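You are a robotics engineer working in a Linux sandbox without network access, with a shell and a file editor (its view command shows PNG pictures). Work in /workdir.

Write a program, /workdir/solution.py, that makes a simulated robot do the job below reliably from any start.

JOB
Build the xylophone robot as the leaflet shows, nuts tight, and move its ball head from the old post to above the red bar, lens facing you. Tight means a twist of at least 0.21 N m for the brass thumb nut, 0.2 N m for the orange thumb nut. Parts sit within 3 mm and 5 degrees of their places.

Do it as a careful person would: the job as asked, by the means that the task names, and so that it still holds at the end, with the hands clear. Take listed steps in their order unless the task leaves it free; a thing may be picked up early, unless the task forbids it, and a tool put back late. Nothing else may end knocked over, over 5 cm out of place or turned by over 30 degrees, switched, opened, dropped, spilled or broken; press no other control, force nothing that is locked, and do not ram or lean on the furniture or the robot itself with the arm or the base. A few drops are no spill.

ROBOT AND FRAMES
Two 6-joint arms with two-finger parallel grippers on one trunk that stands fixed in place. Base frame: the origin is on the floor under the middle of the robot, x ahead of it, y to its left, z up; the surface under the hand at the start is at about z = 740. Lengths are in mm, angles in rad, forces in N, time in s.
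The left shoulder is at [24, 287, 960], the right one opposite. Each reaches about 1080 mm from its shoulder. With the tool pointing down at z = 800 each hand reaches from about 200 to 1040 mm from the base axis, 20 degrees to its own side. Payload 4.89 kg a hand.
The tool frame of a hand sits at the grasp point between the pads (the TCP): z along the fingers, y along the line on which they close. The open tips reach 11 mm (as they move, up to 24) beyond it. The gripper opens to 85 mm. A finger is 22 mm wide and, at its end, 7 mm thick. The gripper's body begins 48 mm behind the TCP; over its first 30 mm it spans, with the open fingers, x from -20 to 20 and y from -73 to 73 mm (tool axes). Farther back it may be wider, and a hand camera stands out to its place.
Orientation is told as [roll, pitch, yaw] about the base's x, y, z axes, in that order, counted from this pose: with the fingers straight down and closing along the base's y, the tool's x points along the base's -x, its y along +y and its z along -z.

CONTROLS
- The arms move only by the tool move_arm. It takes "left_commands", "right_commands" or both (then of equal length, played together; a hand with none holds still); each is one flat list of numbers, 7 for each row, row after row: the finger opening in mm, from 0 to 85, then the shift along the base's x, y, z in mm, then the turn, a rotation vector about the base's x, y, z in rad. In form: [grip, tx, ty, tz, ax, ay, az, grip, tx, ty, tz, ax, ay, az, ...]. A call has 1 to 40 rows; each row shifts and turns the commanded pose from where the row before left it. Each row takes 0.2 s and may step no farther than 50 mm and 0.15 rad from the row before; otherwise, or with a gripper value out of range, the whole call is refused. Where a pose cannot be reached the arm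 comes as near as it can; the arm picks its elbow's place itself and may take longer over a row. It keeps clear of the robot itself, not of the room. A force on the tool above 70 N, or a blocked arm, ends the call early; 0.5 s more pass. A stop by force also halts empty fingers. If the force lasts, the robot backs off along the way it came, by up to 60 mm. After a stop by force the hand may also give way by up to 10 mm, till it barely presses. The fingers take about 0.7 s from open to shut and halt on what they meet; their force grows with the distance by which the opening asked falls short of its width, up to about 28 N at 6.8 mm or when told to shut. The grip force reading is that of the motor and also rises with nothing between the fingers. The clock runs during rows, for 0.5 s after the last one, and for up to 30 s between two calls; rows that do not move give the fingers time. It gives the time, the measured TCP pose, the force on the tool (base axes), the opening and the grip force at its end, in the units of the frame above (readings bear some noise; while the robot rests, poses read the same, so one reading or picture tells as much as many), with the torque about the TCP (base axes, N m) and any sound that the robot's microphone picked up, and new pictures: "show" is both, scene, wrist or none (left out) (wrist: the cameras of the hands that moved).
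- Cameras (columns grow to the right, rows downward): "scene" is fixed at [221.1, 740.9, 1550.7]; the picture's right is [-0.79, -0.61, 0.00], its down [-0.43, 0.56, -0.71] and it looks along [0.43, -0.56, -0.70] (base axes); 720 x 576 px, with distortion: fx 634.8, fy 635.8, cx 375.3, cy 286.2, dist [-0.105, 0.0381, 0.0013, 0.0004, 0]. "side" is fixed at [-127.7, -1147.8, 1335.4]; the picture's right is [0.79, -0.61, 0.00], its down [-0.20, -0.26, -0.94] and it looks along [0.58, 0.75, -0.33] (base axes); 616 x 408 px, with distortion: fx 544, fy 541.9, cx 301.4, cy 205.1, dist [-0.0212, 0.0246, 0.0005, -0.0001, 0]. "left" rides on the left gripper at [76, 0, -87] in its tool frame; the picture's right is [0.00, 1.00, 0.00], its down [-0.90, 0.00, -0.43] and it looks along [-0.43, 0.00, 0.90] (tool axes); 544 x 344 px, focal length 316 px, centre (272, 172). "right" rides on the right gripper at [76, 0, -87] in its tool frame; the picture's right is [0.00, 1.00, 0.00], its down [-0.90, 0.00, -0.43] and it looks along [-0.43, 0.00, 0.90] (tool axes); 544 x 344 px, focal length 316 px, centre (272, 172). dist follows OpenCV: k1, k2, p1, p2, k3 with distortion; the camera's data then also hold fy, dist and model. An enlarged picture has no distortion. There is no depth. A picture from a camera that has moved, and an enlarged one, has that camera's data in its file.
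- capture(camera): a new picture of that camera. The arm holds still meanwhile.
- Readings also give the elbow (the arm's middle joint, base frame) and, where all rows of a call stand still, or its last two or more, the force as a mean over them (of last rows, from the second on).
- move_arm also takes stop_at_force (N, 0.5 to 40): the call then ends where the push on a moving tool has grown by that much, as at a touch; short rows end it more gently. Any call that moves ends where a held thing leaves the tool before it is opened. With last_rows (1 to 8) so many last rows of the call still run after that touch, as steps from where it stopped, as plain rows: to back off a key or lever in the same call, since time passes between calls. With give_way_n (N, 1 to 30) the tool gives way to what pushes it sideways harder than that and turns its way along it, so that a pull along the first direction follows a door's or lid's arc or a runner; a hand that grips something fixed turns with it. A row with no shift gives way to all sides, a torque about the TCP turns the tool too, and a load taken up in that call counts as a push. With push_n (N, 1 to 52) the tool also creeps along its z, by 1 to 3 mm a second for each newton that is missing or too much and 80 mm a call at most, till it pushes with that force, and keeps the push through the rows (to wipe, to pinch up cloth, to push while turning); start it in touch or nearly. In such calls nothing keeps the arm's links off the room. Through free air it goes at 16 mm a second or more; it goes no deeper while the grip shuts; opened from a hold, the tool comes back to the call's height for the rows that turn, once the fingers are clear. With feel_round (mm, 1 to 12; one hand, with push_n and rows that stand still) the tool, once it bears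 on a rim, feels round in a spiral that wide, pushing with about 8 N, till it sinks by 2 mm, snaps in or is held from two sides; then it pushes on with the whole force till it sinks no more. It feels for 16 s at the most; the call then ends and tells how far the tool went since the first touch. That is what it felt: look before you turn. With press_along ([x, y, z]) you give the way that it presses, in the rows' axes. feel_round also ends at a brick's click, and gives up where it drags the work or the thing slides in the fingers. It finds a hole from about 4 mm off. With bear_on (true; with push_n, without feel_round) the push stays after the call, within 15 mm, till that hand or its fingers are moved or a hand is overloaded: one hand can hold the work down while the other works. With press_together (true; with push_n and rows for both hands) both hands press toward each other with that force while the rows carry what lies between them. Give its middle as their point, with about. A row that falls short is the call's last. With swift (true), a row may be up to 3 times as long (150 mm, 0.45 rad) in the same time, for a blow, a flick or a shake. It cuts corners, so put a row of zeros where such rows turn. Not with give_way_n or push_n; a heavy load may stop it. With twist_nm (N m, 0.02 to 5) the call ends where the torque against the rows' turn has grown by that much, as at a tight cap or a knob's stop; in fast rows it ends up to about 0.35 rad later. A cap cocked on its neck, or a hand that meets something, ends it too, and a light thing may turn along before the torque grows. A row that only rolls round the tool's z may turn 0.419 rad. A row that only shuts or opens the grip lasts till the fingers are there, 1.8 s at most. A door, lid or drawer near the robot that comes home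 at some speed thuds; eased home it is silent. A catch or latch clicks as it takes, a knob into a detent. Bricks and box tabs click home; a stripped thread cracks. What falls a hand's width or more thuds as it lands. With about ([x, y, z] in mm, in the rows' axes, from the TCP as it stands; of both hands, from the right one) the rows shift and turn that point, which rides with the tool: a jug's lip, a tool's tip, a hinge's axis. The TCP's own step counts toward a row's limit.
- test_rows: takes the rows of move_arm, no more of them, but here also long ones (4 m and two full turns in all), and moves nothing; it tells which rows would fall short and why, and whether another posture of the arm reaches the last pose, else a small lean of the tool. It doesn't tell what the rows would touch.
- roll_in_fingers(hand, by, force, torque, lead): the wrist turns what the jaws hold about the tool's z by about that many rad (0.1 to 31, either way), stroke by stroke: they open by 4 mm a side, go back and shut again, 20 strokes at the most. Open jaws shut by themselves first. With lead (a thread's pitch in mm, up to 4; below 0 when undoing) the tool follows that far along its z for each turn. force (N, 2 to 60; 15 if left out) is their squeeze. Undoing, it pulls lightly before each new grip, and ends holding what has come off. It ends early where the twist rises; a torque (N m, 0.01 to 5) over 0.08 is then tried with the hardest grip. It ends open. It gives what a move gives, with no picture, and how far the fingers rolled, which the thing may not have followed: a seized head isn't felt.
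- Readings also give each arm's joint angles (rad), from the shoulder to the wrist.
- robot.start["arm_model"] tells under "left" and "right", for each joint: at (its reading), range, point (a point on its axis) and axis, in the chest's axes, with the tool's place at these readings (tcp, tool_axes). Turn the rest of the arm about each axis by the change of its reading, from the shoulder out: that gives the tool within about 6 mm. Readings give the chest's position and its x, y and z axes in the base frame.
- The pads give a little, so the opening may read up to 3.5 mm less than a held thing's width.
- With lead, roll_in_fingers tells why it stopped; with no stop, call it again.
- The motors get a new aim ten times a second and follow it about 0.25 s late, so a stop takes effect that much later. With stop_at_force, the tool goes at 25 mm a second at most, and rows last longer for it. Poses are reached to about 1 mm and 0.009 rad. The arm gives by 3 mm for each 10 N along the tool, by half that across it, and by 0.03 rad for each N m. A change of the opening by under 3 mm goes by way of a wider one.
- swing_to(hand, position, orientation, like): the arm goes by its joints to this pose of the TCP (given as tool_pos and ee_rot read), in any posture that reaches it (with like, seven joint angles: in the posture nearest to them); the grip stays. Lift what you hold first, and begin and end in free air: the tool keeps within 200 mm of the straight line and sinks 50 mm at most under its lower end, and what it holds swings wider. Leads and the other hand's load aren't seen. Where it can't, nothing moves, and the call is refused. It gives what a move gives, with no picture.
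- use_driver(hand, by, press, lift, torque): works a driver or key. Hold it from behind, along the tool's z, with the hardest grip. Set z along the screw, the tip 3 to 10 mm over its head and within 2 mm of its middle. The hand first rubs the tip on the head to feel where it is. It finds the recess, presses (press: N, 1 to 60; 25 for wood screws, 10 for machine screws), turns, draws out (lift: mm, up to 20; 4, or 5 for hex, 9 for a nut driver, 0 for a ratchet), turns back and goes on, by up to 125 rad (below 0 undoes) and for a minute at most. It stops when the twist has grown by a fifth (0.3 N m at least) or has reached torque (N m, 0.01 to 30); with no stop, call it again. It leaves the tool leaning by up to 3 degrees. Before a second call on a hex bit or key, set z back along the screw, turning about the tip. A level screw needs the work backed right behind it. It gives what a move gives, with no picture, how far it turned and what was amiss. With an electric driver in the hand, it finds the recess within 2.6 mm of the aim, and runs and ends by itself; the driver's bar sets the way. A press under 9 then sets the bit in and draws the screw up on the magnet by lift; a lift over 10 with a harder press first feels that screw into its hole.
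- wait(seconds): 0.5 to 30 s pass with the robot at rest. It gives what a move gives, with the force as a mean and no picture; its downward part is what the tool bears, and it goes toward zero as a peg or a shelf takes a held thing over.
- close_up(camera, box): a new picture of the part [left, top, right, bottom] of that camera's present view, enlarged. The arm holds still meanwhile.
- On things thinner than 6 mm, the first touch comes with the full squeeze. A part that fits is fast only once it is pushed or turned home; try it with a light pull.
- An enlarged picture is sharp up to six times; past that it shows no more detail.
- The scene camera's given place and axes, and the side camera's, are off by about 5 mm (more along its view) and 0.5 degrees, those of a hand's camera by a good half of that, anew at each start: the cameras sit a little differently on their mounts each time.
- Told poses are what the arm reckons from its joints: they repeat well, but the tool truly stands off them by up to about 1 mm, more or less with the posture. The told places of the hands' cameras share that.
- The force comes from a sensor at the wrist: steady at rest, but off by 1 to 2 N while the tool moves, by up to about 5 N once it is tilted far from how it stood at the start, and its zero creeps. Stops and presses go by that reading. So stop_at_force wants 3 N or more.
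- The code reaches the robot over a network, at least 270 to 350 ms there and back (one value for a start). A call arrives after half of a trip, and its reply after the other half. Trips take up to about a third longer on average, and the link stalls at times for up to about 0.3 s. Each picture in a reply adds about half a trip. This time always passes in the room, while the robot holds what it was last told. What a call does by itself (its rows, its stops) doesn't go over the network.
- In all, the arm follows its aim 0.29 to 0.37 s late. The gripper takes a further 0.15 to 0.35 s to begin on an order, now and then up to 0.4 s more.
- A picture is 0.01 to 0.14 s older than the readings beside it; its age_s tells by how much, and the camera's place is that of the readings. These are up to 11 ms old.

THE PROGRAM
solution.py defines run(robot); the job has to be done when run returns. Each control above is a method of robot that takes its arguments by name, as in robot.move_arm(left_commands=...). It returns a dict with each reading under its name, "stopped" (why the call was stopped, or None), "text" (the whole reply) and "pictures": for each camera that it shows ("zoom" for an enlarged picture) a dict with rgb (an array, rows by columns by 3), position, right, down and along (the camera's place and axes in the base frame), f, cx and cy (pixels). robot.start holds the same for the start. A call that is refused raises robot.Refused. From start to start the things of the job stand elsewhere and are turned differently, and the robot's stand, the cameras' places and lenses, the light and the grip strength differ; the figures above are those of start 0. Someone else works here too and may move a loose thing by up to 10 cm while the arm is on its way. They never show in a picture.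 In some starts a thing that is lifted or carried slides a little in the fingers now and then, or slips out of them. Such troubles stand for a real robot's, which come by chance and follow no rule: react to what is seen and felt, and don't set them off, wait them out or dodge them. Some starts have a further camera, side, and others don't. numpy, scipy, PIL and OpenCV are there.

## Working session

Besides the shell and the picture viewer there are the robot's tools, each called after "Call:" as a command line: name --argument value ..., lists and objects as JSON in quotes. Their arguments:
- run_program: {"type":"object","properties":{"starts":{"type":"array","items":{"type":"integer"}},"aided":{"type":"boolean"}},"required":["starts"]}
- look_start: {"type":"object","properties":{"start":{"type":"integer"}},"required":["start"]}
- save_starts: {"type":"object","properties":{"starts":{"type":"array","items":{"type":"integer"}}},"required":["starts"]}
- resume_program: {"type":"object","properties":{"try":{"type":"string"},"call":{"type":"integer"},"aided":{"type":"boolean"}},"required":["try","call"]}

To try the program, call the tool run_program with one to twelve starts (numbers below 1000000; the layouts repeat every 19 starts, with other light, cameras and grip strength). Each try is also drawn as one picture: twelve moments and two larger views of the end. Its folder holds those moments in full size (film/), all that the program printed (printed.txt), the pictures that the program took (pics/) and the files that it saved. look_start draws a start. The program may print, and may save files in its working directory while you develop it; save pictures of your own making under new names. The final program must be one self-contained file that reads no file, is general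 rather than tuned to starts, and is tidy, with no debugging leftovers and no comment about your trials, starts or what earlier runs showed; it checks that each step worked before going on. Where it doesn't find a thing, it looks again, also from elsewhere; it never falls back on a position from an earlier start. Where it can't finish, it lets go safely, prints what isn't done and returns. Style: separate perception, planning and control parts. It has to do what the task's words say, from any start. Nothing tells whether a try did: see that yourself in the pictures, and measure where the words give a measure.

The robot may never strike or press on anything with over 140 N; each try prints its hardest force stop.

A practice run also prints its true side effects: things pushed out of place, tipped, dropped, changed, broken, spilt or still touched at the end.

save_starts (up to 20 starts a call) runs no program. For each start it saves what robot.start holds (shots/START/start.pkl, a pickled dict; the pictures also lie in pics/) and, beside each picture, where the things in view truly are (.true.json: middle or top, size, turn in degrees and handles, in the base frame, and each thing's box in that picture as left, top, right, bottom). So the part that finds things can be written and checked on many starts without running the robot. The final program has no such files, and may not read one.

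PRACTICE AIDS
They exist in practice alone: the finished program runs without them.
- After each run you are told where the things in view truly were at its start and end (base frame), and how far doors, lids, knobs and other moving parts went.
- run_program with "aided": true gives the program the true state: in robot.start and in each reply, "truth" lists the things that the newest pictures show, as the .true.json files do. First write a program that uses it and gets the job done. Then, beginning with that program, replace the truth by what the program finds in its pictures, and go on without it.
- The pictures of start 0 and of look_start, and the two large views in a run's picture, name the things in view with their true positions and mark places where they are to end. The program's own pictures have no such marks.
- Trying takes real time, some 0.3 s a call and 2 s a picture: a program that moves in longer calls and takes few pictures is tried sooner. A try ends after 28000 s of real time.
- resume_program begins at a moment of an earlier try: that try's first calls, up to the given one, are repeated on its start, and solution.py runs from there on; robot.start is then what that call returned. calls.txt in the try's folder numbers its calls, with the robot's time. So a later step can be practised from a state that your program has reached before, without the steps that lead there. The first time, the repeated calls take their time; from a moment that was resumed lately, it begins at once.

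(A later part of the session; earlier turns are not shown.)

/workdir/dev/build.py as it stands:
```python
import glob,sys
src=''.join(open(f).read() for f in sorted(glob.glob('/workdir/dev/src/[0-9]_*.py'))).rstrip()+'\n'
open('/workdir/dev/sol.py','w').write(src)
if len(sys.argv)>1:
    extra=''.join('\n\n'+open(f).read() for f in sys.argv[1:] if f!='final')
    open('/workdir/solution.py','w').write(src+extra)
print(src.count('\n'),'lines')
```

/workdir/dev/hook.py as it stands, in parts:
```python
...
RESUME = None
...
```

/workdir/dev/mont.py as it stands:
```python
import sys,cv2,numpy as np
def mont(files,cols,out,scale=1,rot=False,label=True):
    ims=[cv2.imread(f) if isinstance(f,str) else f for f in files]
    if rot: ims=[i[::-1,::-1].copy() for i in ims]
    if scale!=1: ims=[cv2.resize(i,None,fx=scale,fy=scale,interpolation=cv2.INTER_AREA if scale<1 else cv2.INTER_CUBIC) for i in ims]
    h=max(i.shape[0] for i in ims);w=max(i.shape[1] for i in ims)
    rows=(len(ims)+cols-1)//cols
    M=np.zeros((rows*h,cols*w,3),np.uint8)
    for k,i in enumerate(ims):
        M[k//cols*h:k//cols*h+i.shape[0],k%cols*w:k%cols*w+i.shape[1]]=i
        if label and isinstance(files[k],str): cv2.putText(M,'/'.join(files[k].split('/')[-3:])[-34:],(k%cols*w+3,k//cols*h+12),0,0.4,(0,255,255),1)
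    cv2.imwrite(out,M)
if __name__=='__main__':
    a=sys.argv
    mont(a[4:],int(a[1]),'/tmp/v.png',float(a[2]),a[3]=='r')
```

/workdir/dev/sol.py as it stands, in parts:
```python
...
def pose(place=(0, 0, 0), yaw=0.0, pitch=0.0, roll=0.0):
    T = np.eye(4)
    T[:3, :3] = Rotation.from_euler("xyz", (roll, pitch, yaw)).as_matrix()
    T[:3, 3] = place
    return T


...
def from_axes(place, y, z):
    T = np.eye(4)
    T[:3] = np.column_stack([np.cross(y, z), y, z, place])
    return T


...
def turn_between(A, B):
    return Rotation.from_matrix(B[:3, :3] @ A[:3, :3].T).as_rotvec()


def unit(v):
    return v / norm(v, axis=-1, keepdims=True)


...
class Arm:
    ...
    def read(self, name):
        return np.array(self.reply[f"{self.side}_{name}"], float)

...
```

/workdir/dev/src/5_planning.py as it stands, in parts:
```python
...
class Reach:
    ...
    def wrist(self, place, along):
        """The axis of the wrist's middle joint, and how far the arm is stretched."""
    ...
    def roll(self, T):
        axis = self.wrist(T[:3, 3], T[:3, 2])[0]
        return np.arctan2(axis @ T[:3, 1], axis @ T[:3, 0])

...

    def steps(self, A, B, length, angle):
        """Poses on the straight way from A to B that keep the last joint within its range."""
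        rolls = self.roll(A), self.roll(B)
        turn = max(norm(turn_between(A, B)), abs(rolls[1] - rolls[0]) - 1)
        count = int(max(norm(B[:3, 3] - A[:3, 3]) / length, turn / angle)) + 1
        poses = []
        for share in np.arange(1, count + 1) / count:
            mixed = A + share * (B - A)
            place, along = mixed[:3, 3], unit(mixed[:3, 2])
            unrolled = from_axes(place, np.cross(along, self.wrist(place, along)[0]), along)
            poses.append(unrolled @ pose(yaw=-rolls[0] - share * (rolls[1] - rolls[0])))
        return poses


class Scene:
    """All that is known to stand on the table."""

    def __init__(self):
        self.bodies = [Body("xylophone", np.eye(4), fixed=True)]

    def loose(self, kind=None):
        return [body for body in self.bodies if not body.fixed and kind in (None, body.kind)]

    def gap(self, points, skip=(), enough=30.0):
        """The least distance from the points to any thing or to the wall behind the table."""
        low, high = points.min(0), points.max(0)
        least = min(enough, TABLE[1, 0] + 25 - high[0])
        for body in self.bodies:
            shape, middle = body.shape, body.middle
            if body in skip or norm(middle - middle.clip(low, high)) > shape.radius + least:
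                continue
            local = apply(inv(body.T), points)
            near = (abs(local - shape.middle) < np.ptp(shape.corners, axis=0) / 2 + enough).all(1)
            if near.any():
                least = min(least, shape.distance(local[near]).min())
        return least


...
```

```bash
cd /workdir; python3 - <<'EOF'
import re
p='dev/src/5_planning.py'; s=open(p).read()
old=s[s.index("    def steps(self, A, B"):s.index("class Scene:")]
new='''    def between(self, A, B, shares):
        """Poses on the straight way from A to B that keep the last joint within its range."""
        poses, rolls = [], (self.roll(A), self.roll(B))
        for share in shares:
            mixed = A + share * (B - A)
            place, along = mixed[:3, 3], unit(mixed[:3, 2])
            unrolled = from_axes(place, np.cross(along, self.wrist(place, along)[0]), along)
            poses.append(unrolled @ pose(yaw=-rolls[0] - share * (rolls[1] - rolls[0])))
        return poses

    def steps(self, A, B, length, angle):
        """The way from A to B in steps of at most this length and angle."""
        count = int(max(norm(B[:3, 3] - A[:3, 3]) / length, norm(turn_between(A, B)) / angle)) + 1
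        for _ in range(4):
            poses = self.between(A, B, np.arange(1, count + 1) / count)
            widest = max(norm(turn_between(*pair)) for pair in zip([A] + poses, poses))
            if widest <= angle:
                break
            count = int(count * min(4, widest / angle)) + 1
        return poses


'''
s=s.replace(old,new); open(p,'w').write(s)
EOF
cat > dev/go.sh <<'EOF'
#!/bin/bash
# usage: go.sh [checkpoint]
cd /workdir
if [ -n "$1" ]; then sed "s#^RESUME = None#RESUME = '/workdir/$1'#" dev/hook.py > /tmp/hook.py; python3 dev/build.py /tmp/hook.py; else python3 dev/build.py dev/hook.py; fi
python3 -c "import solution"
EOF
chmod +x dev/go.sh; ls runs/014_start0; dev/go.sh runs/014_start0/ck_82.pkl
```

```text
calls.txt
ck_46.pkl
ck_64.pkl
ck_82.pkl
film
film.png
log.txt
pics
printed.txt
solution.py
1611 lines
```

Call:
resume_program --try "runs/014_start0" --call 82

```text
start 0: the program ran to its end; ended at 1051 s after 351 calls; force stops 0; side effects: none; picture: runs/015_start0/film.png
truly, at the start (base frame, mm): neck column middle [796.0, -100.0, 767.0], turned 95.0 degrees; lower neck link middle [724.0, -340.0, 758.0], turned -100.0 degrees; upper neck link middle [468.0, -219.0, 758.0], turned 35.0 degrees; head collar middle [854.0, -477.0, 746.0], turned -106.0 degrees; ball head middle [740.0, -221.0, 832.0], turned 180.0 degrees; striker carriage middle [885.0, 444.0, 755.0], turned 137.0 degrees; striker solenoid middle [791.0, 103.0, 760.0], turned 140.0 degrees; striker mallet middle [647.0, 215.0, 757.0], turned -92.0 degrees; striker carriage middle [367.0, 315.0, 755.0], turned 115.0 degrees; striker solenoid middle [760.0, 174.0, 760.0], turned -57.0 degrees; striker mallet middle [649.0, 277.0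, 757.0], turned -92.0 degrees; striker carriage middle [678.0, 403.0, 755.0], turned -73.0 degrees; striker solenoid middle [749.0, 269.0, 760.0], turned 153.0 degrees; striker mallet middle [652.0, 339.0, 757.0], turned -92.0 degrees; brass thumb nut middle [627.0, -420.0, 747.0], turned -157.0 degrees; orange thumb nut middle [699.0, -509.0, 747.0], turned -49.0 degrees
truly, at the end (base frame, mm): neck column middle [736.0, -116.0, 807.0], turned 110.0 degrees; lower neck link middle [706.0, -146.0, 853.0], turned -135.0 degrees; upper neck link middle [645.0, -144.0, 862.0], turned 135.0 degrees; head collar middle [854.0, -477.0, 746.0], turned -106.0 degrees; ball head middle [740.0, -221.0, 832.0], turned 180.0 degrees; striker carriage middle [739.0, 49.0, 795.0], turned -90.0 degrees; striker solenoid middle [755.0, 116.0, 815.0], turned 133.0 degrees; striker mallet middle [675.0, -15.0, 801.0], turned -92.0 degrees; striker carriage middle [739.0, 115.0, 795.0], turned -90.0 degrees; striker solenoid middle [755.0, 49.0, 815.0], turned -1.0 degrees; striker mallet middle [676.0, 116.0, 801.0], turned -90.0 degrees; striker carriage middle [738.0, -17.0, 795.0], turned -91.0 degrees; striker solenoid middle [755.0, -17.0, 815.0], turned 146.0 degrees; striker mallet middle [676.0, 49.0, 801.0], turned -90.0 degrees; brass thumb nut middle [736.0, -116.0, 854.0], turned 146.0 degrees; orange thumb nut middle [699.0, -509.0, 747.0], turned -49.0 degrees
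the upper link is not seen in its place
no upper link was found that the hands can take
no upper link was found that the hands can take
no upper link was found that the hands can take
no upper link was found that the hands can take
no upper link was found that the hands can take
no upper link was found that the hands can take
no upper link was found that the hands can take
giving up on the upper link
not done: upper link, collar, orange nut, head
```

```bash
cd /workdir; cat > dev/lg.sh <<'EOF'
#!/bin/bash
sed -e "s/stopped in row \([0-9]*\) ([a-z]* hand): the force on the tool changed.*heard/TOUCH r\1 heard/" -e "s/ heard: None//" -e "s/stop: None//" -e "s/   */ /g" -e "s/'//g" "$1" | grep -v '^\[[0-9]*\] scene' | cut -c1-${2:-200}
EOF
chmod +x dev/lg.sh; dev/lg.sh runs/015_start0/log.txt | head -150
```

```text
[82] STEP carriage 3 cpu 1 t 182.1
[85] take right carriage [-367.59 431.39 0. ] rpy[ 0. 0. -154.48] sure 0.82 cost 3.1 w 28 open 42 lean 0.00
[87] move_arm right {stop_at_force: 5} t 201.1 pos [366.9, 314.6, 771.3] F [0.0, 0.0, 0.4] w 42.4 
[89] held [ 0.13 0. 31.12] rpy[ 180. -0.29 -179.99] w 28.1
[91] register [0.89 0. 0.12] bias [0.29 0.41 0.18]
[92] fit_in_hand sup 0.99 seen 334 d [-0.55 -0.09 1.38] [-0.08 -0.25 -0.1 ]
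[92] insert goal [ 2.2 231. 39.1] rpy[0. 0. 0.] base [738.42 116.01 779.21]
[94] move_arm right {stop_at_force: 4} t 217.8 pos [738.4, 115.7, 817.9] F [1.3, -0.4, -1.6] w 28.1 stop: TOUCH r4
[95] move_arm right {push_n: 9, give_way_n: 1.5} t 220.5 pos [738.6, 115.5, 811.3] F [1.7, 0.1, 6.5] w 28.1 
[96] move_arm right {push_n: 9, give_way_n: 1.5} t 223.2 pos [738.6, 115.5, 811.2] F [1.8, -0.2, 6.8] w 28.1 
[98] fit_in_hand sup 0.98 seen 335 d [ 0.01 0.05 -0.1 ] [-0.11 -0.2 -0.04]
[98] inserted True off [ 0.84 0.01 -0.32] rpy[ 0.31 -0.28 -0.04] F [2.4 0.79 3.7 ]
[101] register [0. 0. 0.] bias [0.21 0.56 0.19]
[102] fit_in_place sup 0.94 seen 726 d [ 0.27 0.04 -0.38] [0. 0. 0.11]
[102] STEP solenoid 1 cpu 3 t 230.3
[105] take left solenoid [ 12.88 385.48 0. ] rpy[0. 0. 6.79] sure 0.80 cost 2.0 w 18 open 32 lean 0.00
[107] move_arm left {stop_at_force: 5} t 253.8 pos [748.8, 269.4, 784.3] F [1.0, 0.5, 0.1] w 31.6 
[109] held [-0.06 0. 44.92] rpy[179.92 -0.14 165.28] w 18.0
[111] register [ 0.04 -0.09 0.05] bias [-0.14 -0.02 -0.18]
[111] remeasure carriage 1 [-0.07 -0.24 0. ] rpy[ 0. 0. -0.22]
[112] fit_in_hand sup 0.87 seen 219 d [-0.72 -0.12 1.29] [-0.17 0.82 0. ]
[112] insert goal [18.88 98.34 54.8 ] rpy[ 0. 0. -0.06] base [755.08 -17.17 794.02]
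[114] move_arm left {stop_at_force: 4} t 266.0 pos [754.2, -15.9, 839.1] F [0.5, 0.4, 0.9] w 18.0 
[115] move_arm left {push_n: 9, give_way_n: 1.5} t 268.7 pos [754.4, -16.1, 839.0] F [-1.0, 1.0, 9.6] w 18.0 
[117] fit_in_hand sup 0.84 seen 162 d [ 0.08 -0.01 0.29] [ 0.04 0.59 -0.01]
[117] inserted True off [ 0.59 0.32 -1.71] rpy[0.11 0.84 0.61] F [0.2 0.8 4.4]
[120] register [-0.17 0.36 -0.03] bias [-0.08 -0.18 -0.26]
[121] fit_in_place sup 0.80 seen 402 d [ 0.25 0.3 -1.01] [0. 0. 0.]
[121] STEP solenoid 2 cpu 13 t 275.5
[123] take left solenoid [ 24.41 289.79 0. ] rpy[0. 0. 3.45] sure 0.73 cost 2.5 w 18 open 32 lean 0.00
[125] move_arm left {stop_at_force: 5} t 289.7 pos [759.9, 174.7, 785.2] F [0.7, 0.4, 0.3] w 32.0 
[127] held [-0.6 -0. 46.02] rpy[179.54 -0.17 105.09] w 18.0
[129] register [ 0.1 -0.2 0.02] bias [-0.09 -0.14 -0.15]
[129] remeasure carriage 2 [-0.11 -0.27 0. ] rpy[ 0. 0. -0.17]
[130] fit_in_hand sup 0.92 seen 224 d [-0.69 -0.31 1.42] [0.11 0.79 0. ]
[130] insert goal [ 18.85 164.37 54.8 ] rpy[ 0. 0. 59.92] base [754.89 49.02 794.01]
[132] move_arm left {stop_at_force: 4} t 302.2 pos [753.9, 50.1, 840.3] F [1.0, 0.3, -0.2] w 18.0 
[133] move_arm left {push_n: 9, give_way_n: 1.5} t 305.0 pos [754.1, 50.1, 840.1] F [0.7, -0.2, 8.6] w 18.0 
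[135] fit_in_hand sup 0.87 seen 159 d [0.3 0.05 0.17] [-0.09 0.97 0.01]
[135] inserted True off [ 0.95 -0.23 -1.48] rpy[1.09 0.07 0.14] F [0.1 0.8 3.9]
[138] register [ 0.18 0.21 -0.03] bias [ 0.05 -0.15 0.18]
[139] fit_in_place sup 0.83 seen 298 d [ 0.11 0.46 -0.88] [0. 0. 0.]
[139] STEP solenoid 3 cpu 20 t 311.7
[141] take left solenoid [ 54.72 217.73 0. ] rpy[0. 0. 7.11] sure 0.66 cost 8.4 w 18 open 25 lean 0.00
[143] move_arm left {stop_at_force: 5} t 321.6 pos [790.7, 103.0, 784.6] F [0.1, 0.3, 0.1] w 26.0 
[145] held [-0.31 0. 45.28] rpy[179.86 0.08 164.9 ] w 18.0
[147] register [0.06 0.06 0.07] bias [ 0.06 -0.13 0.07]
[147] remeasure carriage 3 [-0.15 -0.2 -0. ] rpy[ 0. 0. -0.23]
[148] fit_in_hand sup 0.91 seen 218 d [-1. -0.04 1.22] [-0.29 0.74 0.01]
[148] insert goal [ 18.82 230.8 54.8 ] rpy[ 0. 0. -0.13] base [755.01 115.72 794.05]
[150] move_arm left {stop_at_force: 4} t 332.6 pos [753.5, 117.1, 839.5] F [0.9, 0.2, 0.5] w 18.0 
[151] move_arm left {push_n: 9, give_way_n: 1.5} t 335.2 pos [753.5, 116.9, 839.4] F [0.5, 1.9, 9.7] w 18.0 
[153] fit_in_hand sup 0.85 seen 163 d [ 0.07 -0.02 0.3 ] [ 0.07 0.64 -0. ]
[153] inserted True off [ 0.02 0.34 -1.34] rpy[ 0.01 0.71 -0.28] F [ 1. -0.7 5.2]
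[156] register [-0.12 -0.03 -0.1 ] bias [ 0.04 -0.22 0.17]
[157] fit_in_place sup 0.79 seen 297 d [ 0.05 0.41 -1.08] [0. 0. 0.]
[157] STEP mallet 1 cpu 24 t 342.0
[159] take left mallet [-26.36 327.61 17. ] rpy[ 0. 0. -2.29] sure 0.73 cost 1.8 w 6 open 20 lean 0.00
[161] move_arm left {stop_at_force: 5} t 350.8 pos [661.8, 215.0, 773.1] F [0.5, -0.1, 0.0] w 20.0 
[163] held [-47.79 0. 16.79] rpy[ 179.77 0.17 -179.68] w 5.6
[165] register [-0.23 0.06 -0.1 ] bias [-0.02 -0.31 0.05]
[165] remeasure carriage 1 [ 1.02 -0.02 0. ] rpy[ 0. 0. -0.]
[166] fit_in_hand sup 0.82 seen 177 d [-1.63 -0.1 1.23] [ 0.01 -5.53 -0.52]
[166] insert goal [ 3.4 98.34 62.1 ] rpy[ 0. 0. -0.07] base [739.42 -16.72 801.14]
[168] move_arm left {stop_at_force: 4} t 363.9 pos [687.6, -16.4, 823.7] F [1.4, -0.1, -1.8] w 5.6 stop: TOUCH r9
[169] move_arm left {push_n: 9, give_way_n: 1.5} t 366.6 pos [694.4, -16.5, 824.4] F [-6.9, 0.2, -0.3] w 5.6 
[170] move_arm left {push_n: 9, give_way_n: 1.5} t 369.3 pos [694.6, -16.5, 824.5] F [-8.5, 0.0, 0.3] w 5.6 
[172] fit_in_hand sup 0.96 seen 165 d [ 3. -0.57 17.71] [ 0.02 14.37 0.41]
[172] inserted True off [ -2.12 -0.8 -16.86] rpy[ 0.13 14.28 -0.44] F [-5.4 1.41 1. ]
[175] register [-0.17 -0.37 0.08] bias [ 0.11 -0.25 -0.05]
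[176] fit_in_place sup 0.44 seen 429 d [-0.88 1.65 -0.01] [0. 0. 0.37]
[176] STEP mallet 2 cpu 26 t 375.7
[178] take left mallet [-21.39 451.98 17. ] rpy[ 0. 0. -2.26] sure 0.77 cost 1.7 w 6 open 20 lean 0.00
[180] move_arm left {stop_at_force: 5} t 384.8 pos [666.2, 338.8, 773.9] F [0.4, 0.5, -0.3] w 20.0 
[182] held [-47.87 -0. 17.66] rpy[-180. -0.11 179.89] w 5.6
[184] register [ 0.16 0.3 -0.04] bias [-0.02 -0.23 -0.03]
[184] remeasure carriage 2 [ 0.94 -0.17 0. ] rpy[0. 0. 0.23]
[185] fit_in_hand sup 0.90 seen 205 d [-0.05 -0.19 0.07] [-0. -1.35 0.01]
[185] insert goal [ 3.29 164.22 62.1 ] rpy[0. 0. 0.15] base [739.22 49.09 801.18]
[187] move_arm left {stop_at_force: 4} t 397.2 pos [662.9, 49.2, 820.2] F [0.9, 0.7, -0.6] w 5.6 stop: TOUCH r4
[188] move_arm left {push_n: 9, give_way_n: 1.5} t 399.9 pos [683.9, 48.9, 820.2] F [0.3, 0.2, -0.8] w 5.6 
[189] move_arm left {push_n: 9, give_way_n: 1.5} t 402.5 pos [692.0, 49.1, 819.6] F [-8.8, 1.4, -0.6] w 5.6 
[190] move_arm left {push_n: 9, give_way_n: 1.5} t 405.2 pos [692.1, 48.9, 819.7] F [-8.6, 1.2, -0.3] w 5.6 
[192] fit_in_hand sup 0.96 seen 164 d [ 1.46 -0.57 18.06] [0.03 9.46 0.38]
[192] inserted True off [ -1.7 -0.63 -18.81] rpy[-0.17 9.77 -0.25] F [-6.7 0.11 0.4 ]
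[195] register [-0.05 0.05 -0.01] bias [ 0.13 -0.07 -0.12]
[196] fit_in_place sup 0.76 seen 428 d [-0.33 -0.52 -0.34] [ 0. 0. -0.27]
[196] STEP mallet 3 cpu 28 t 412.0
[198] take left mallet [-23.76 389.61 17. ] rpy[ 0. 0. -2.33] sure 0.74 cost 1.7 w 6 open 20 lean 0.00
[200] move_arm left {stop_at_force: 5} t 420.8 pos [663.9, 277.4, 773.4] F [0.5, 0.0, 0.1] w 20.0 
[202] held [-47.91 0. 17.25] rpy[ 179.88 -0.23 -179.87] w 5.6
[204] register [-0.12 0.17 -0.11] bias [ 0.05 -0.07 -0.19]
[204] remeasure carriage 3 [ 0.98 -0.02 0. ] rpy[0. 0. 0.04]
[205] fit_in_hand sup 0.73 seen 189 d [ 0.05 -0.22 -0.01] [-0. -0.11 -0.1 ]
[205] insert goal [ 3.3 230.81 62.1 ] rpy[ 0. 0. -0.08] base [738.97 115.9 801.06]
[207] move_arm left {stop_at_force: 4} t 432.1 pos [662.8, 116.0, 818.0] F [0.9, 0.1, -0.5] w 5.6 stop: TOUCH r4
[208] move_arm left {push_n: 9, give_way_n: 1.5} t 434.7 pos [682.8, 116.3, 818.3] F [0.4, 0.2, -0.5] w 5.6 
[209] move_arm left {push_n: 9, give_way_n: 1.5} t 437.4 pos [691.9, 116.2, 818.3] F [-8.1, -1.4, 0.2] w 5.6 
[210] move_arm left {push_n: 9, give_way_n: 1.5} t 440.1 pos [691.9, 116.2, 818.4] F [-9.8, 0.2, 0.7] w 5.6 
[212] fit_in_hand sup 0.92 seen 166 d [ 1.76 -0.59 18.24] [0.03 8.69 0.31]
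[212] inserted True off [ -1.26 0.09 -18.46] rpy[0.41 9.04 0.03] F [-5.7 -0.39 -0.5 ]
[215] register [ 0.16 -0.25 0.1 ] bias [-0.1 -0.26 -0.22]
[216] fit_in_place sup 0.71 seen 432 d [-0.22 0.46 -0.31] [0. 0. 0.11]
[216] STEP column cpu 31 t 446.8
[219] take right column [59.24 16.1 0. ] rpy[0. 0. 0.75] sure 0.72 cost 2.4 w 32 open 46 lean 0.00
[221] move_arm right {stop_at_force: 5} t 467.5 pos [795.9, -99.1, 798.0] F [0.1, 0.3, -0.1] w 46.4 
[223] held [ 0.14 0. 57.77] rpy[-179.66 -0.17 179.65] w 32.0
[225] register [-0.81 -0.35 0.01] bias [0.34 0.62 0.03]
[226] fit_in_hand sup 0.95 seen 301 d [-0.84 0.25 0.97] [-0.17 0.04 -0. ]
[226] insert goal [ 0. 0. 39.1] rpy[ 0. 0. 15.] base [ 736.1 -115.34 779.23]
[228] move_arm right {stop_at_force: 4} t 483.4 pos [735.6, -116.3, 838.1] F [0.4, -0.1, 0.1] w 32.0 
[229] move_arm right {push_n: 9, give_way_n: 1.5} t 486.1 pos [735.8, -116.1, 838.0] F [-1.5, -0.6, 8.2] w 32.0 
[231] fit_in_hand sup 0.96 seen 267 d [ 0.28 -0.09 -0.09] [ 0.13 0.39 -0.01]
[231] inserted True off [ 0.81 -0.02 0.26] rpy[0.09 0.09 0.08] F [1.1 0.4 3.8]
[234] register [-0.2 0.14 0.11] bias [0.17 0.89 0.03]
[235] fit_in_place sup 0.94 seen 409 d [0.36 0.01 0.23] [0. 0. 0.]
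[235] STEP lower link cpu 37 t 492.6
[237] take right lower link [ -5.13 -182.54 0. ] rpy[ 0. 0. -99.75] sure 0.80 cost 2.3 w 28 open 42 lean 0.00
[239] move_arm right {stop_at_force: 5} t 503.2 pos [730.6, -303.5, 768.4] F [0.2, 0.2, 0.7] w 42.0 
[241] held [-5.01 -0. 28.04] rpy[179.89 -0. -0.04] w 28.1
[243] register [ 0.37 -0.49 -0.13] bias [0.05 0.61 0.13]
[244] fit_in_hand sup 0.97 seen 319 d [-0.86 -0.03 1.26] [ 0.04 -0.23 -0.04]
[244] insert goal [ 0. 0. 94.1] rpy[ 0. 0. -135.] base [ 736.27 -115.68 834.21]
[246] move_arm right {stop_at_force: 4} t 516.0 pos [732.2, -120.2, 863.0] F [0.2, -0.1, 1.9] w 28.1 
[247] move_arm right {push_n: 9, give_way_n: 1.5} t 518.7 pos [732.2, -120.2, 863.0] F [-1.0, -1.0, 8.9] w 28.1 
[249] fit_in_hand sup 0.96 seen 293 d [-0.06 0.1 0.04] [-0.08 -0.28 -0.05]
[249] inserted True off [-0.45 -0.16 -0.28] rpy[-0.04 0.51 0.04] F [ 0.3 -0.6 3. ]
[252] register [-0.2 -0.1 -0.13] bias [0.17 0.67 0.09]
[253] fit_in_place sup 0.60 seen 731 d [0.33 0.11 0.05] [ 0. 0. -0.33]
[253] STEP brass nut cpu 39 t 524.9
[255] take right brass nut [-109.38 -303.24 0. ] rpy[ 0. 0. -1.21] sure 0.84 cost 1.8 w 29 open 43 lean 0.00
[257] move_arm right {stop_at_force: 5} t 535.2 pos [627.6, -419.4, 767.5] F [0.1, -0.1, 0.6] w 42.8 
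[259] held [ 0.41 0. 27.49] rpy[-179.8 0.2 -134.84] w 27.6
[261] register [0.04 0.18 0.18] bias [0.17 0.6 0.09]
[262] fit_in_hand sup 0.96 seen 141 d [-0.43 -0.1 0.77] [-0.06 0.1 0.01]
[262] insert goal [ 0. 0. 106.1] rpy[ 0. 0. -30.] base [ 736.12 -115.6 846.26]
[264] move_arm right {stop_at_force: 4} t 548.1 pos [736.5, -115.8, 882.0] F [0.5, 0.1, 1.5] w 27.6 stop: TOUCH r5
[265] move_arm right {push_n: 9, give_way_n: 1.5} t 550.8 pos [736.5, -115.8, 882.0] F [-1.3, -0.6, 8.2] w 27.6 
[267] fit_in_hand sup 0.96 seen 140 d [-0.09 0.03 -0.01] [-0.01 -0.05 0.01]
[267] inserted True off [0.32 0.54 7.84] rpy[ 0.01 0.09 -0.04] F [-0.1 -0.2 4.5]
[268] roll_in_fingers right {hand: right, by: 31, lead: 1.25, torque: 0.3} t 620.5 pos [736.5, -116.0, 879.9] F [0.4, 0.2, 0.0] w 42.0 
[269] roll_in_fingers right {hand: right, by: 31, lead: 1.25, torque: 0.3} t 685.1 pos [736.0, -116.1, 878.0] F [0.0, -0.2, -0.1] w 42.0 
[270] roll_in_fingers right {hand: right, by: 31, lead: 1.25, torque: 0.3} t 722.9 pos [736.2, -115.9, 877.6] F [0.1, 0.1, 0.3] w 42.4 stop: the twist at the wrist rose to the torque asked for
[272] register [-0.17 0.09 -0.12] bias [0.04 0.83 0.31]
[273] fit_in_place sup 0.97 seen 372 d [0.35 0.51 0.36] [0. 0. 0.]
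[273] STEP upper link cpu 42 t 724.8
[275] take right upper link [-302.75 -126.82 0. ] rpy[ 0. 0. 35.43] sure 0.75 cost 1.2 w 28 open 42 lean 0.00
[277] move_arm right {stop_at_force: 5} t 734.8 pos [437.1, -240.7, 767.0] F [0.5, 0.1, 0.2] w 42.4 
[279] held [ 5.05 -0. 27.12] rpy[180. 0.11 179.93] w 28.1
[281] register [-0.03 0.27 0.22] bias [0.22 0.67 0.02]
```

View /workdir/runs/015_start0/film.png

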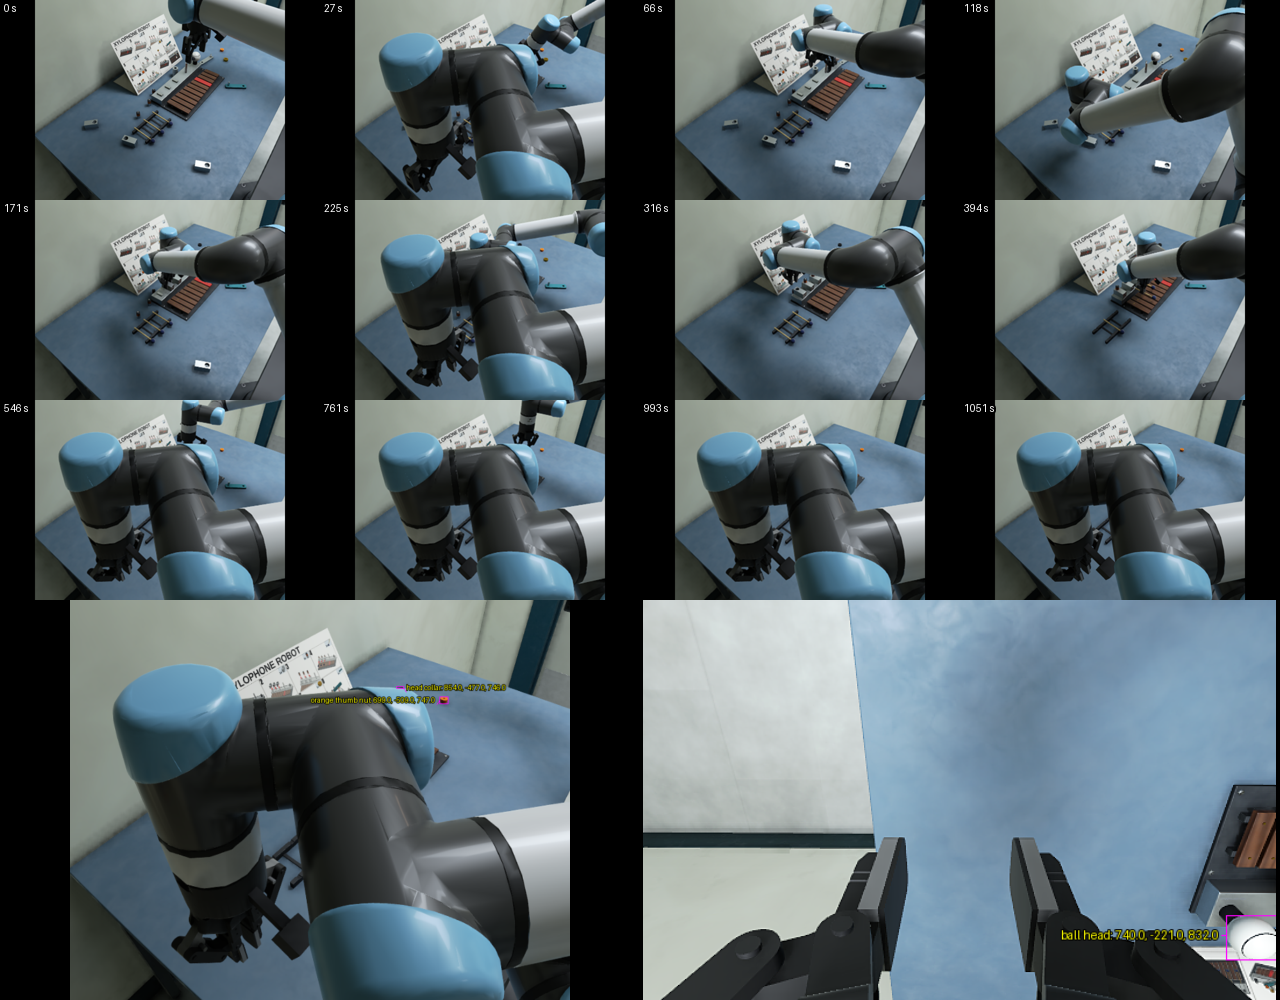

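```bash
cd /workdir; dev/lg.sh runs/015_start0/log.txt | sed -n 151,165p; ls runs/015_start0/pics | tail -150 | grep png | tr '\n' ' ' | cut -c1-1500
```

```text
[281] remeasure lower link [ 0.06 -0.12 0. ] rpy[0. 0. 0.2]
[282] fit_in_hand sup 0.93 seen 225 d [-1.69 -0.05 2.19] [ 0.02 -0.47 0.2 ]
[282] insert goal [-59.94 -59.72 106.1 ] rpy[ 0. 0. 134.87] base [ 676.16 -175.14 846.36]
[284] move_arm right {stop_at_force: 4} t 749.0 pos [673.6, -173.0, 883.5] F [-1.2, 1.7, 0.6] w 28.1 stop: TOUCH r8
[285] move_arm right {push_n: 9, give_way_n: 1.5} t 751.7 pos [673.0, -172.5, 874.2] F [-2.6, -0.2, 9.2] w 28.1 
[286] move_arm right {push_n: 9, give_way_n: 1.5} t 754.4 pos [673.0, -172.5, 874.2] F [-0.3, 1.5, 8.7] w 28.1 
[288] fit_in_hand sup 0.94 seen 220 d [-0.36 -0.11 0.43] [-0.02 -0.22 -0.07]
[288] inserted True off [ 1.07 -0.26 -1.72] rpy[-0.12 -0.12 -0.16] F [-0.4 0.4 3. ]
[291] register [0.02 0.02 0.22] bias [-0.02 0.62 0.09]
[292] fit_in_place sup 0.57 seen 948 d [ 0.51 -0.36 -2.66] [ 0. 0. -0.06]
[292] search (upper link, 1)
[312] left frame [ 736.13 -115.16 739.06] rpy[0. 0. 0.08] mount [0.14 0.07 1.6 ] rpy[-0.11 0.4 -0.19]
[312] right frame [ 735.93 -115.22 740.47] rpy[0. 0. 0.17] mount [0.02 0.86 3.35] rpy[-0.04 0.03 -0.23]
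[312] search (upper link, 2)
[332] left frame [ 736.13 -115.16 739.06] rpy[0. 0. 0.08] mount [0.14 0.07 1.6 ] rpy[-0.11 0.4 -0.19]
295_right.png 301_right.png 302_zoom.png 308_zoom.png 316_right.png 317_zoom.png 319_right.png 325_right.png 326_zoom.png 332_zoom.png 335_right.png 337_zoom.png 340_left.png 342_left.png 344_left.png 346_left.png 348_left.png 351_right.png 353_right.png 355_right.png 358_right.png 361_left.png 363_left.png 365_left.png 367_left.png 369_left.png 372_right.png 374_right.png 376_right.png 378_right.png 382_left.png 384_left.png 386_left.png 388_left.png 390_left.png 393_right.png 395_right.png 397_right.png 399_right.png 403_left.png 405_left.png 407_left.png 409_left.png 411_left.png 414_right.png 416_right.png 418_right.png 420_right.png 423_left.png 425_left.png 427_left.png 430_left.png 432_left.png 435_right.png 437_right.png 439_right.png 441_right.png 444_left.png 446_left.png 448_left.png 450_left.png 452_left.png 456_right.png 458_right.png 460_right.png 462_right.png 465_left.png 467_left.png 469_left.png 471_left.png 473_left.png 476_right.png 478_right.png 480_right.png 483_right.png 
```

```bash
cd /workdir/runs/015_start0/pics; python3 /workdir/dev/mont.py 3 1 n 325_right.png 326_zoom.png 332_zoom.png 335_right.png 337_zoom.png 317_zoom.png
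```

```text
(no output)
```

View /tmp/v.png

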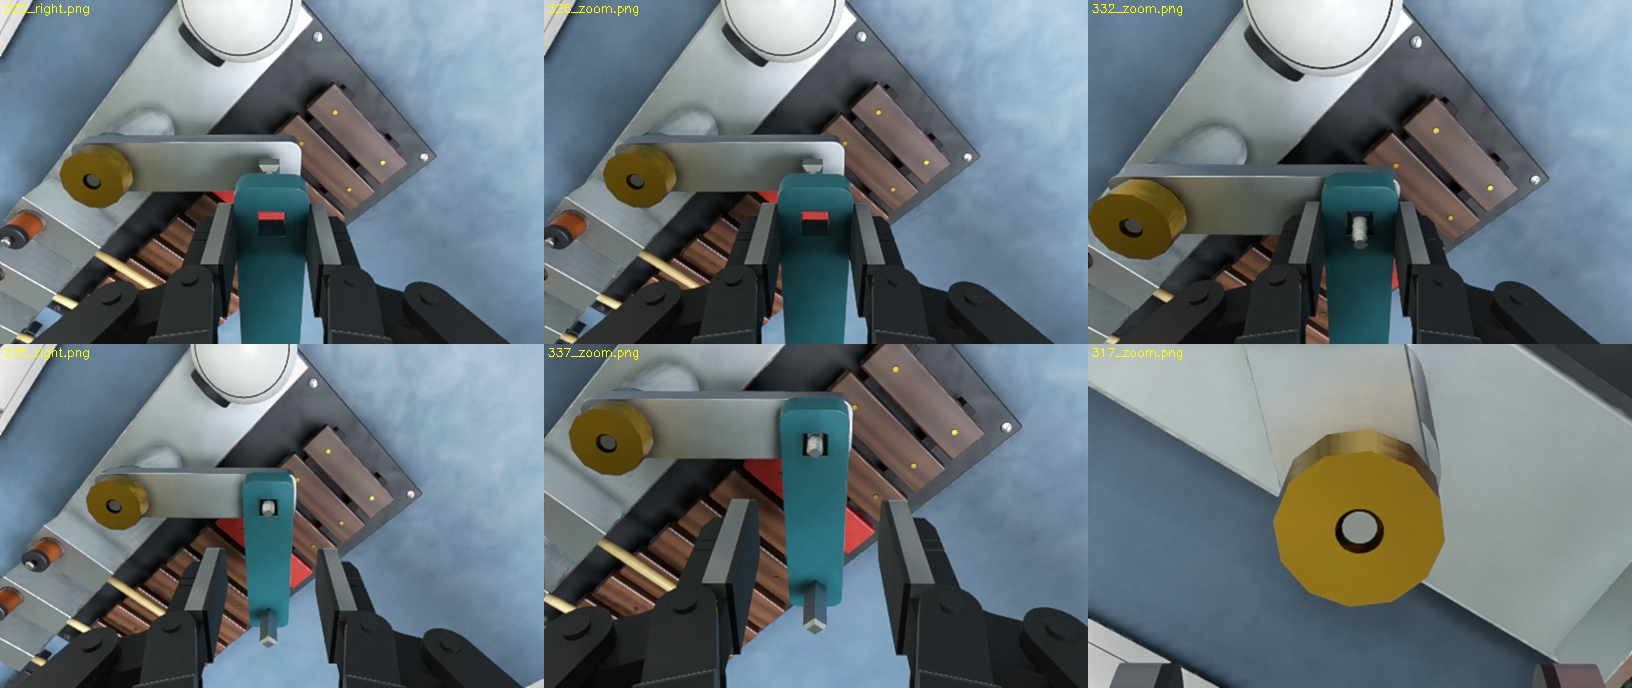

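```bash
cd /workdir/runs/015_start0/pics; ls *.png | head -70 | tr '\n' ' '; ls /workdir/runs/00[234]_start0/pics/*zoom*.png | head -40 | tr '\n' ' '
```

```text
104_zoom.png 108_right.png 115_right.png 116_zoom.png 122_zoom.png 126_right.png 127_zoom.png 131_left.png 138_left.png 139_zoom.png 145_zoom.png 148_left.png 149_zoom.png 151_left.png 158_left.png 160_zoom.png 165_zoom.png 168_left.png 169_zoom.png 172_left.png 178_left.png 179_zoom.png 185_zoom.png 188_left.png 189_zoom.png 191_left.png 198_left.png 199_zoom.png 205_zoom.png 209_left.png 210_zoom.png 212_left.png 218_left.png 219_zoom.png 227_zoom.png 230_left.png 231_zoom.png 234_left.png 240_left.png 241_zoom.png 249_zoom.png 252_left.png 253_zoom.png 256_right.png 263_right.png 264_zoom.png 269_zoom.png 273_right.png 274_zoom.png 276_right.png 282_right.png 283_zoom.png 289_zoom.png 292_right.png 293_zoom.png 295_right.png 301_right.png 302_zoom.png 308_zoom.png 316_right.png 317_zoom.png 319_right.png 325_right.png 326_zoom.png 332_zoom.png 335_right.png 337_zoom.png 340_left.png 342_left.png 344_left.png /workdir/runs/002_start0/pics/001_zoom.png /workdir/runs/002_start0/pics/002_zoom.png /workdir/runs/002_start0/pics/003_zoom.png /workdir/runs/002_start0/pics/004_zoom.png /workdir/runs/002_start0/pics/005_zoom.png /workdir/runs/002_start0/pics/006_zoom.png /workdir/runs/002_start0/pics/007_zoom.png /workdir/runs/003_start0/pics/003_zoom.png /workdir/runs/003_start0/pics/004_zoom.png /workdir/runs/003_start0/pics/005_zoom.png /workdir/runs/003_start0/pics/006_zoom.png /workdir/runs/003_start0/pics/007_zoom.png /workdir/runs/003_start0/pics/009_zoom.png /workdir/runs/003_start0/pics/010_zoom.png /workdir/runs/003_start0/pics/011_zoom.png /workdir/runs/003_start0/pics/012_zoom.png /workdir/runs/004_start0/pics/002_zoom.png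 /workdir/runs/004_start0/pics/003_zoom.png /workdir/runs/004_start0/pics/004_zoom.png /workdir/runs/004_start0/pics/005_zoom.png /workdir/runs/004_start0/pics/006_zoom.png /workdir/runs/004_start0/pics/007_zoom.png /workdir/runs/004_start0/pics/009_zoom.png /workdir/runs/004_start0/pics/010_zoom.png /workdir/runs/004_start0/pics/012_zoom.png /workdir/runs/004_start0/pics/013_zoom.png /workdir/runs/004_start0/pics/014_zoom.png /workdir/runs/004_start0/pics/015_zoom.png 
```

```bash
cd /workdir/runs/015_start0/pics; python3 /workdir/dev/mont.py 3 1 n 198_left.png 199_zoom.png 205_zoom.png 209_left.png 210_zoom.png 227_zoom.png; cp /tmp/v.png /tmp/v1.png; cd ../../003_start0/pics; python3 /workdir/dev/mont.py 4 0.7 n *zoom*.png ../../002_start0/pics/*zoom.png
```

```text
(no output)
```

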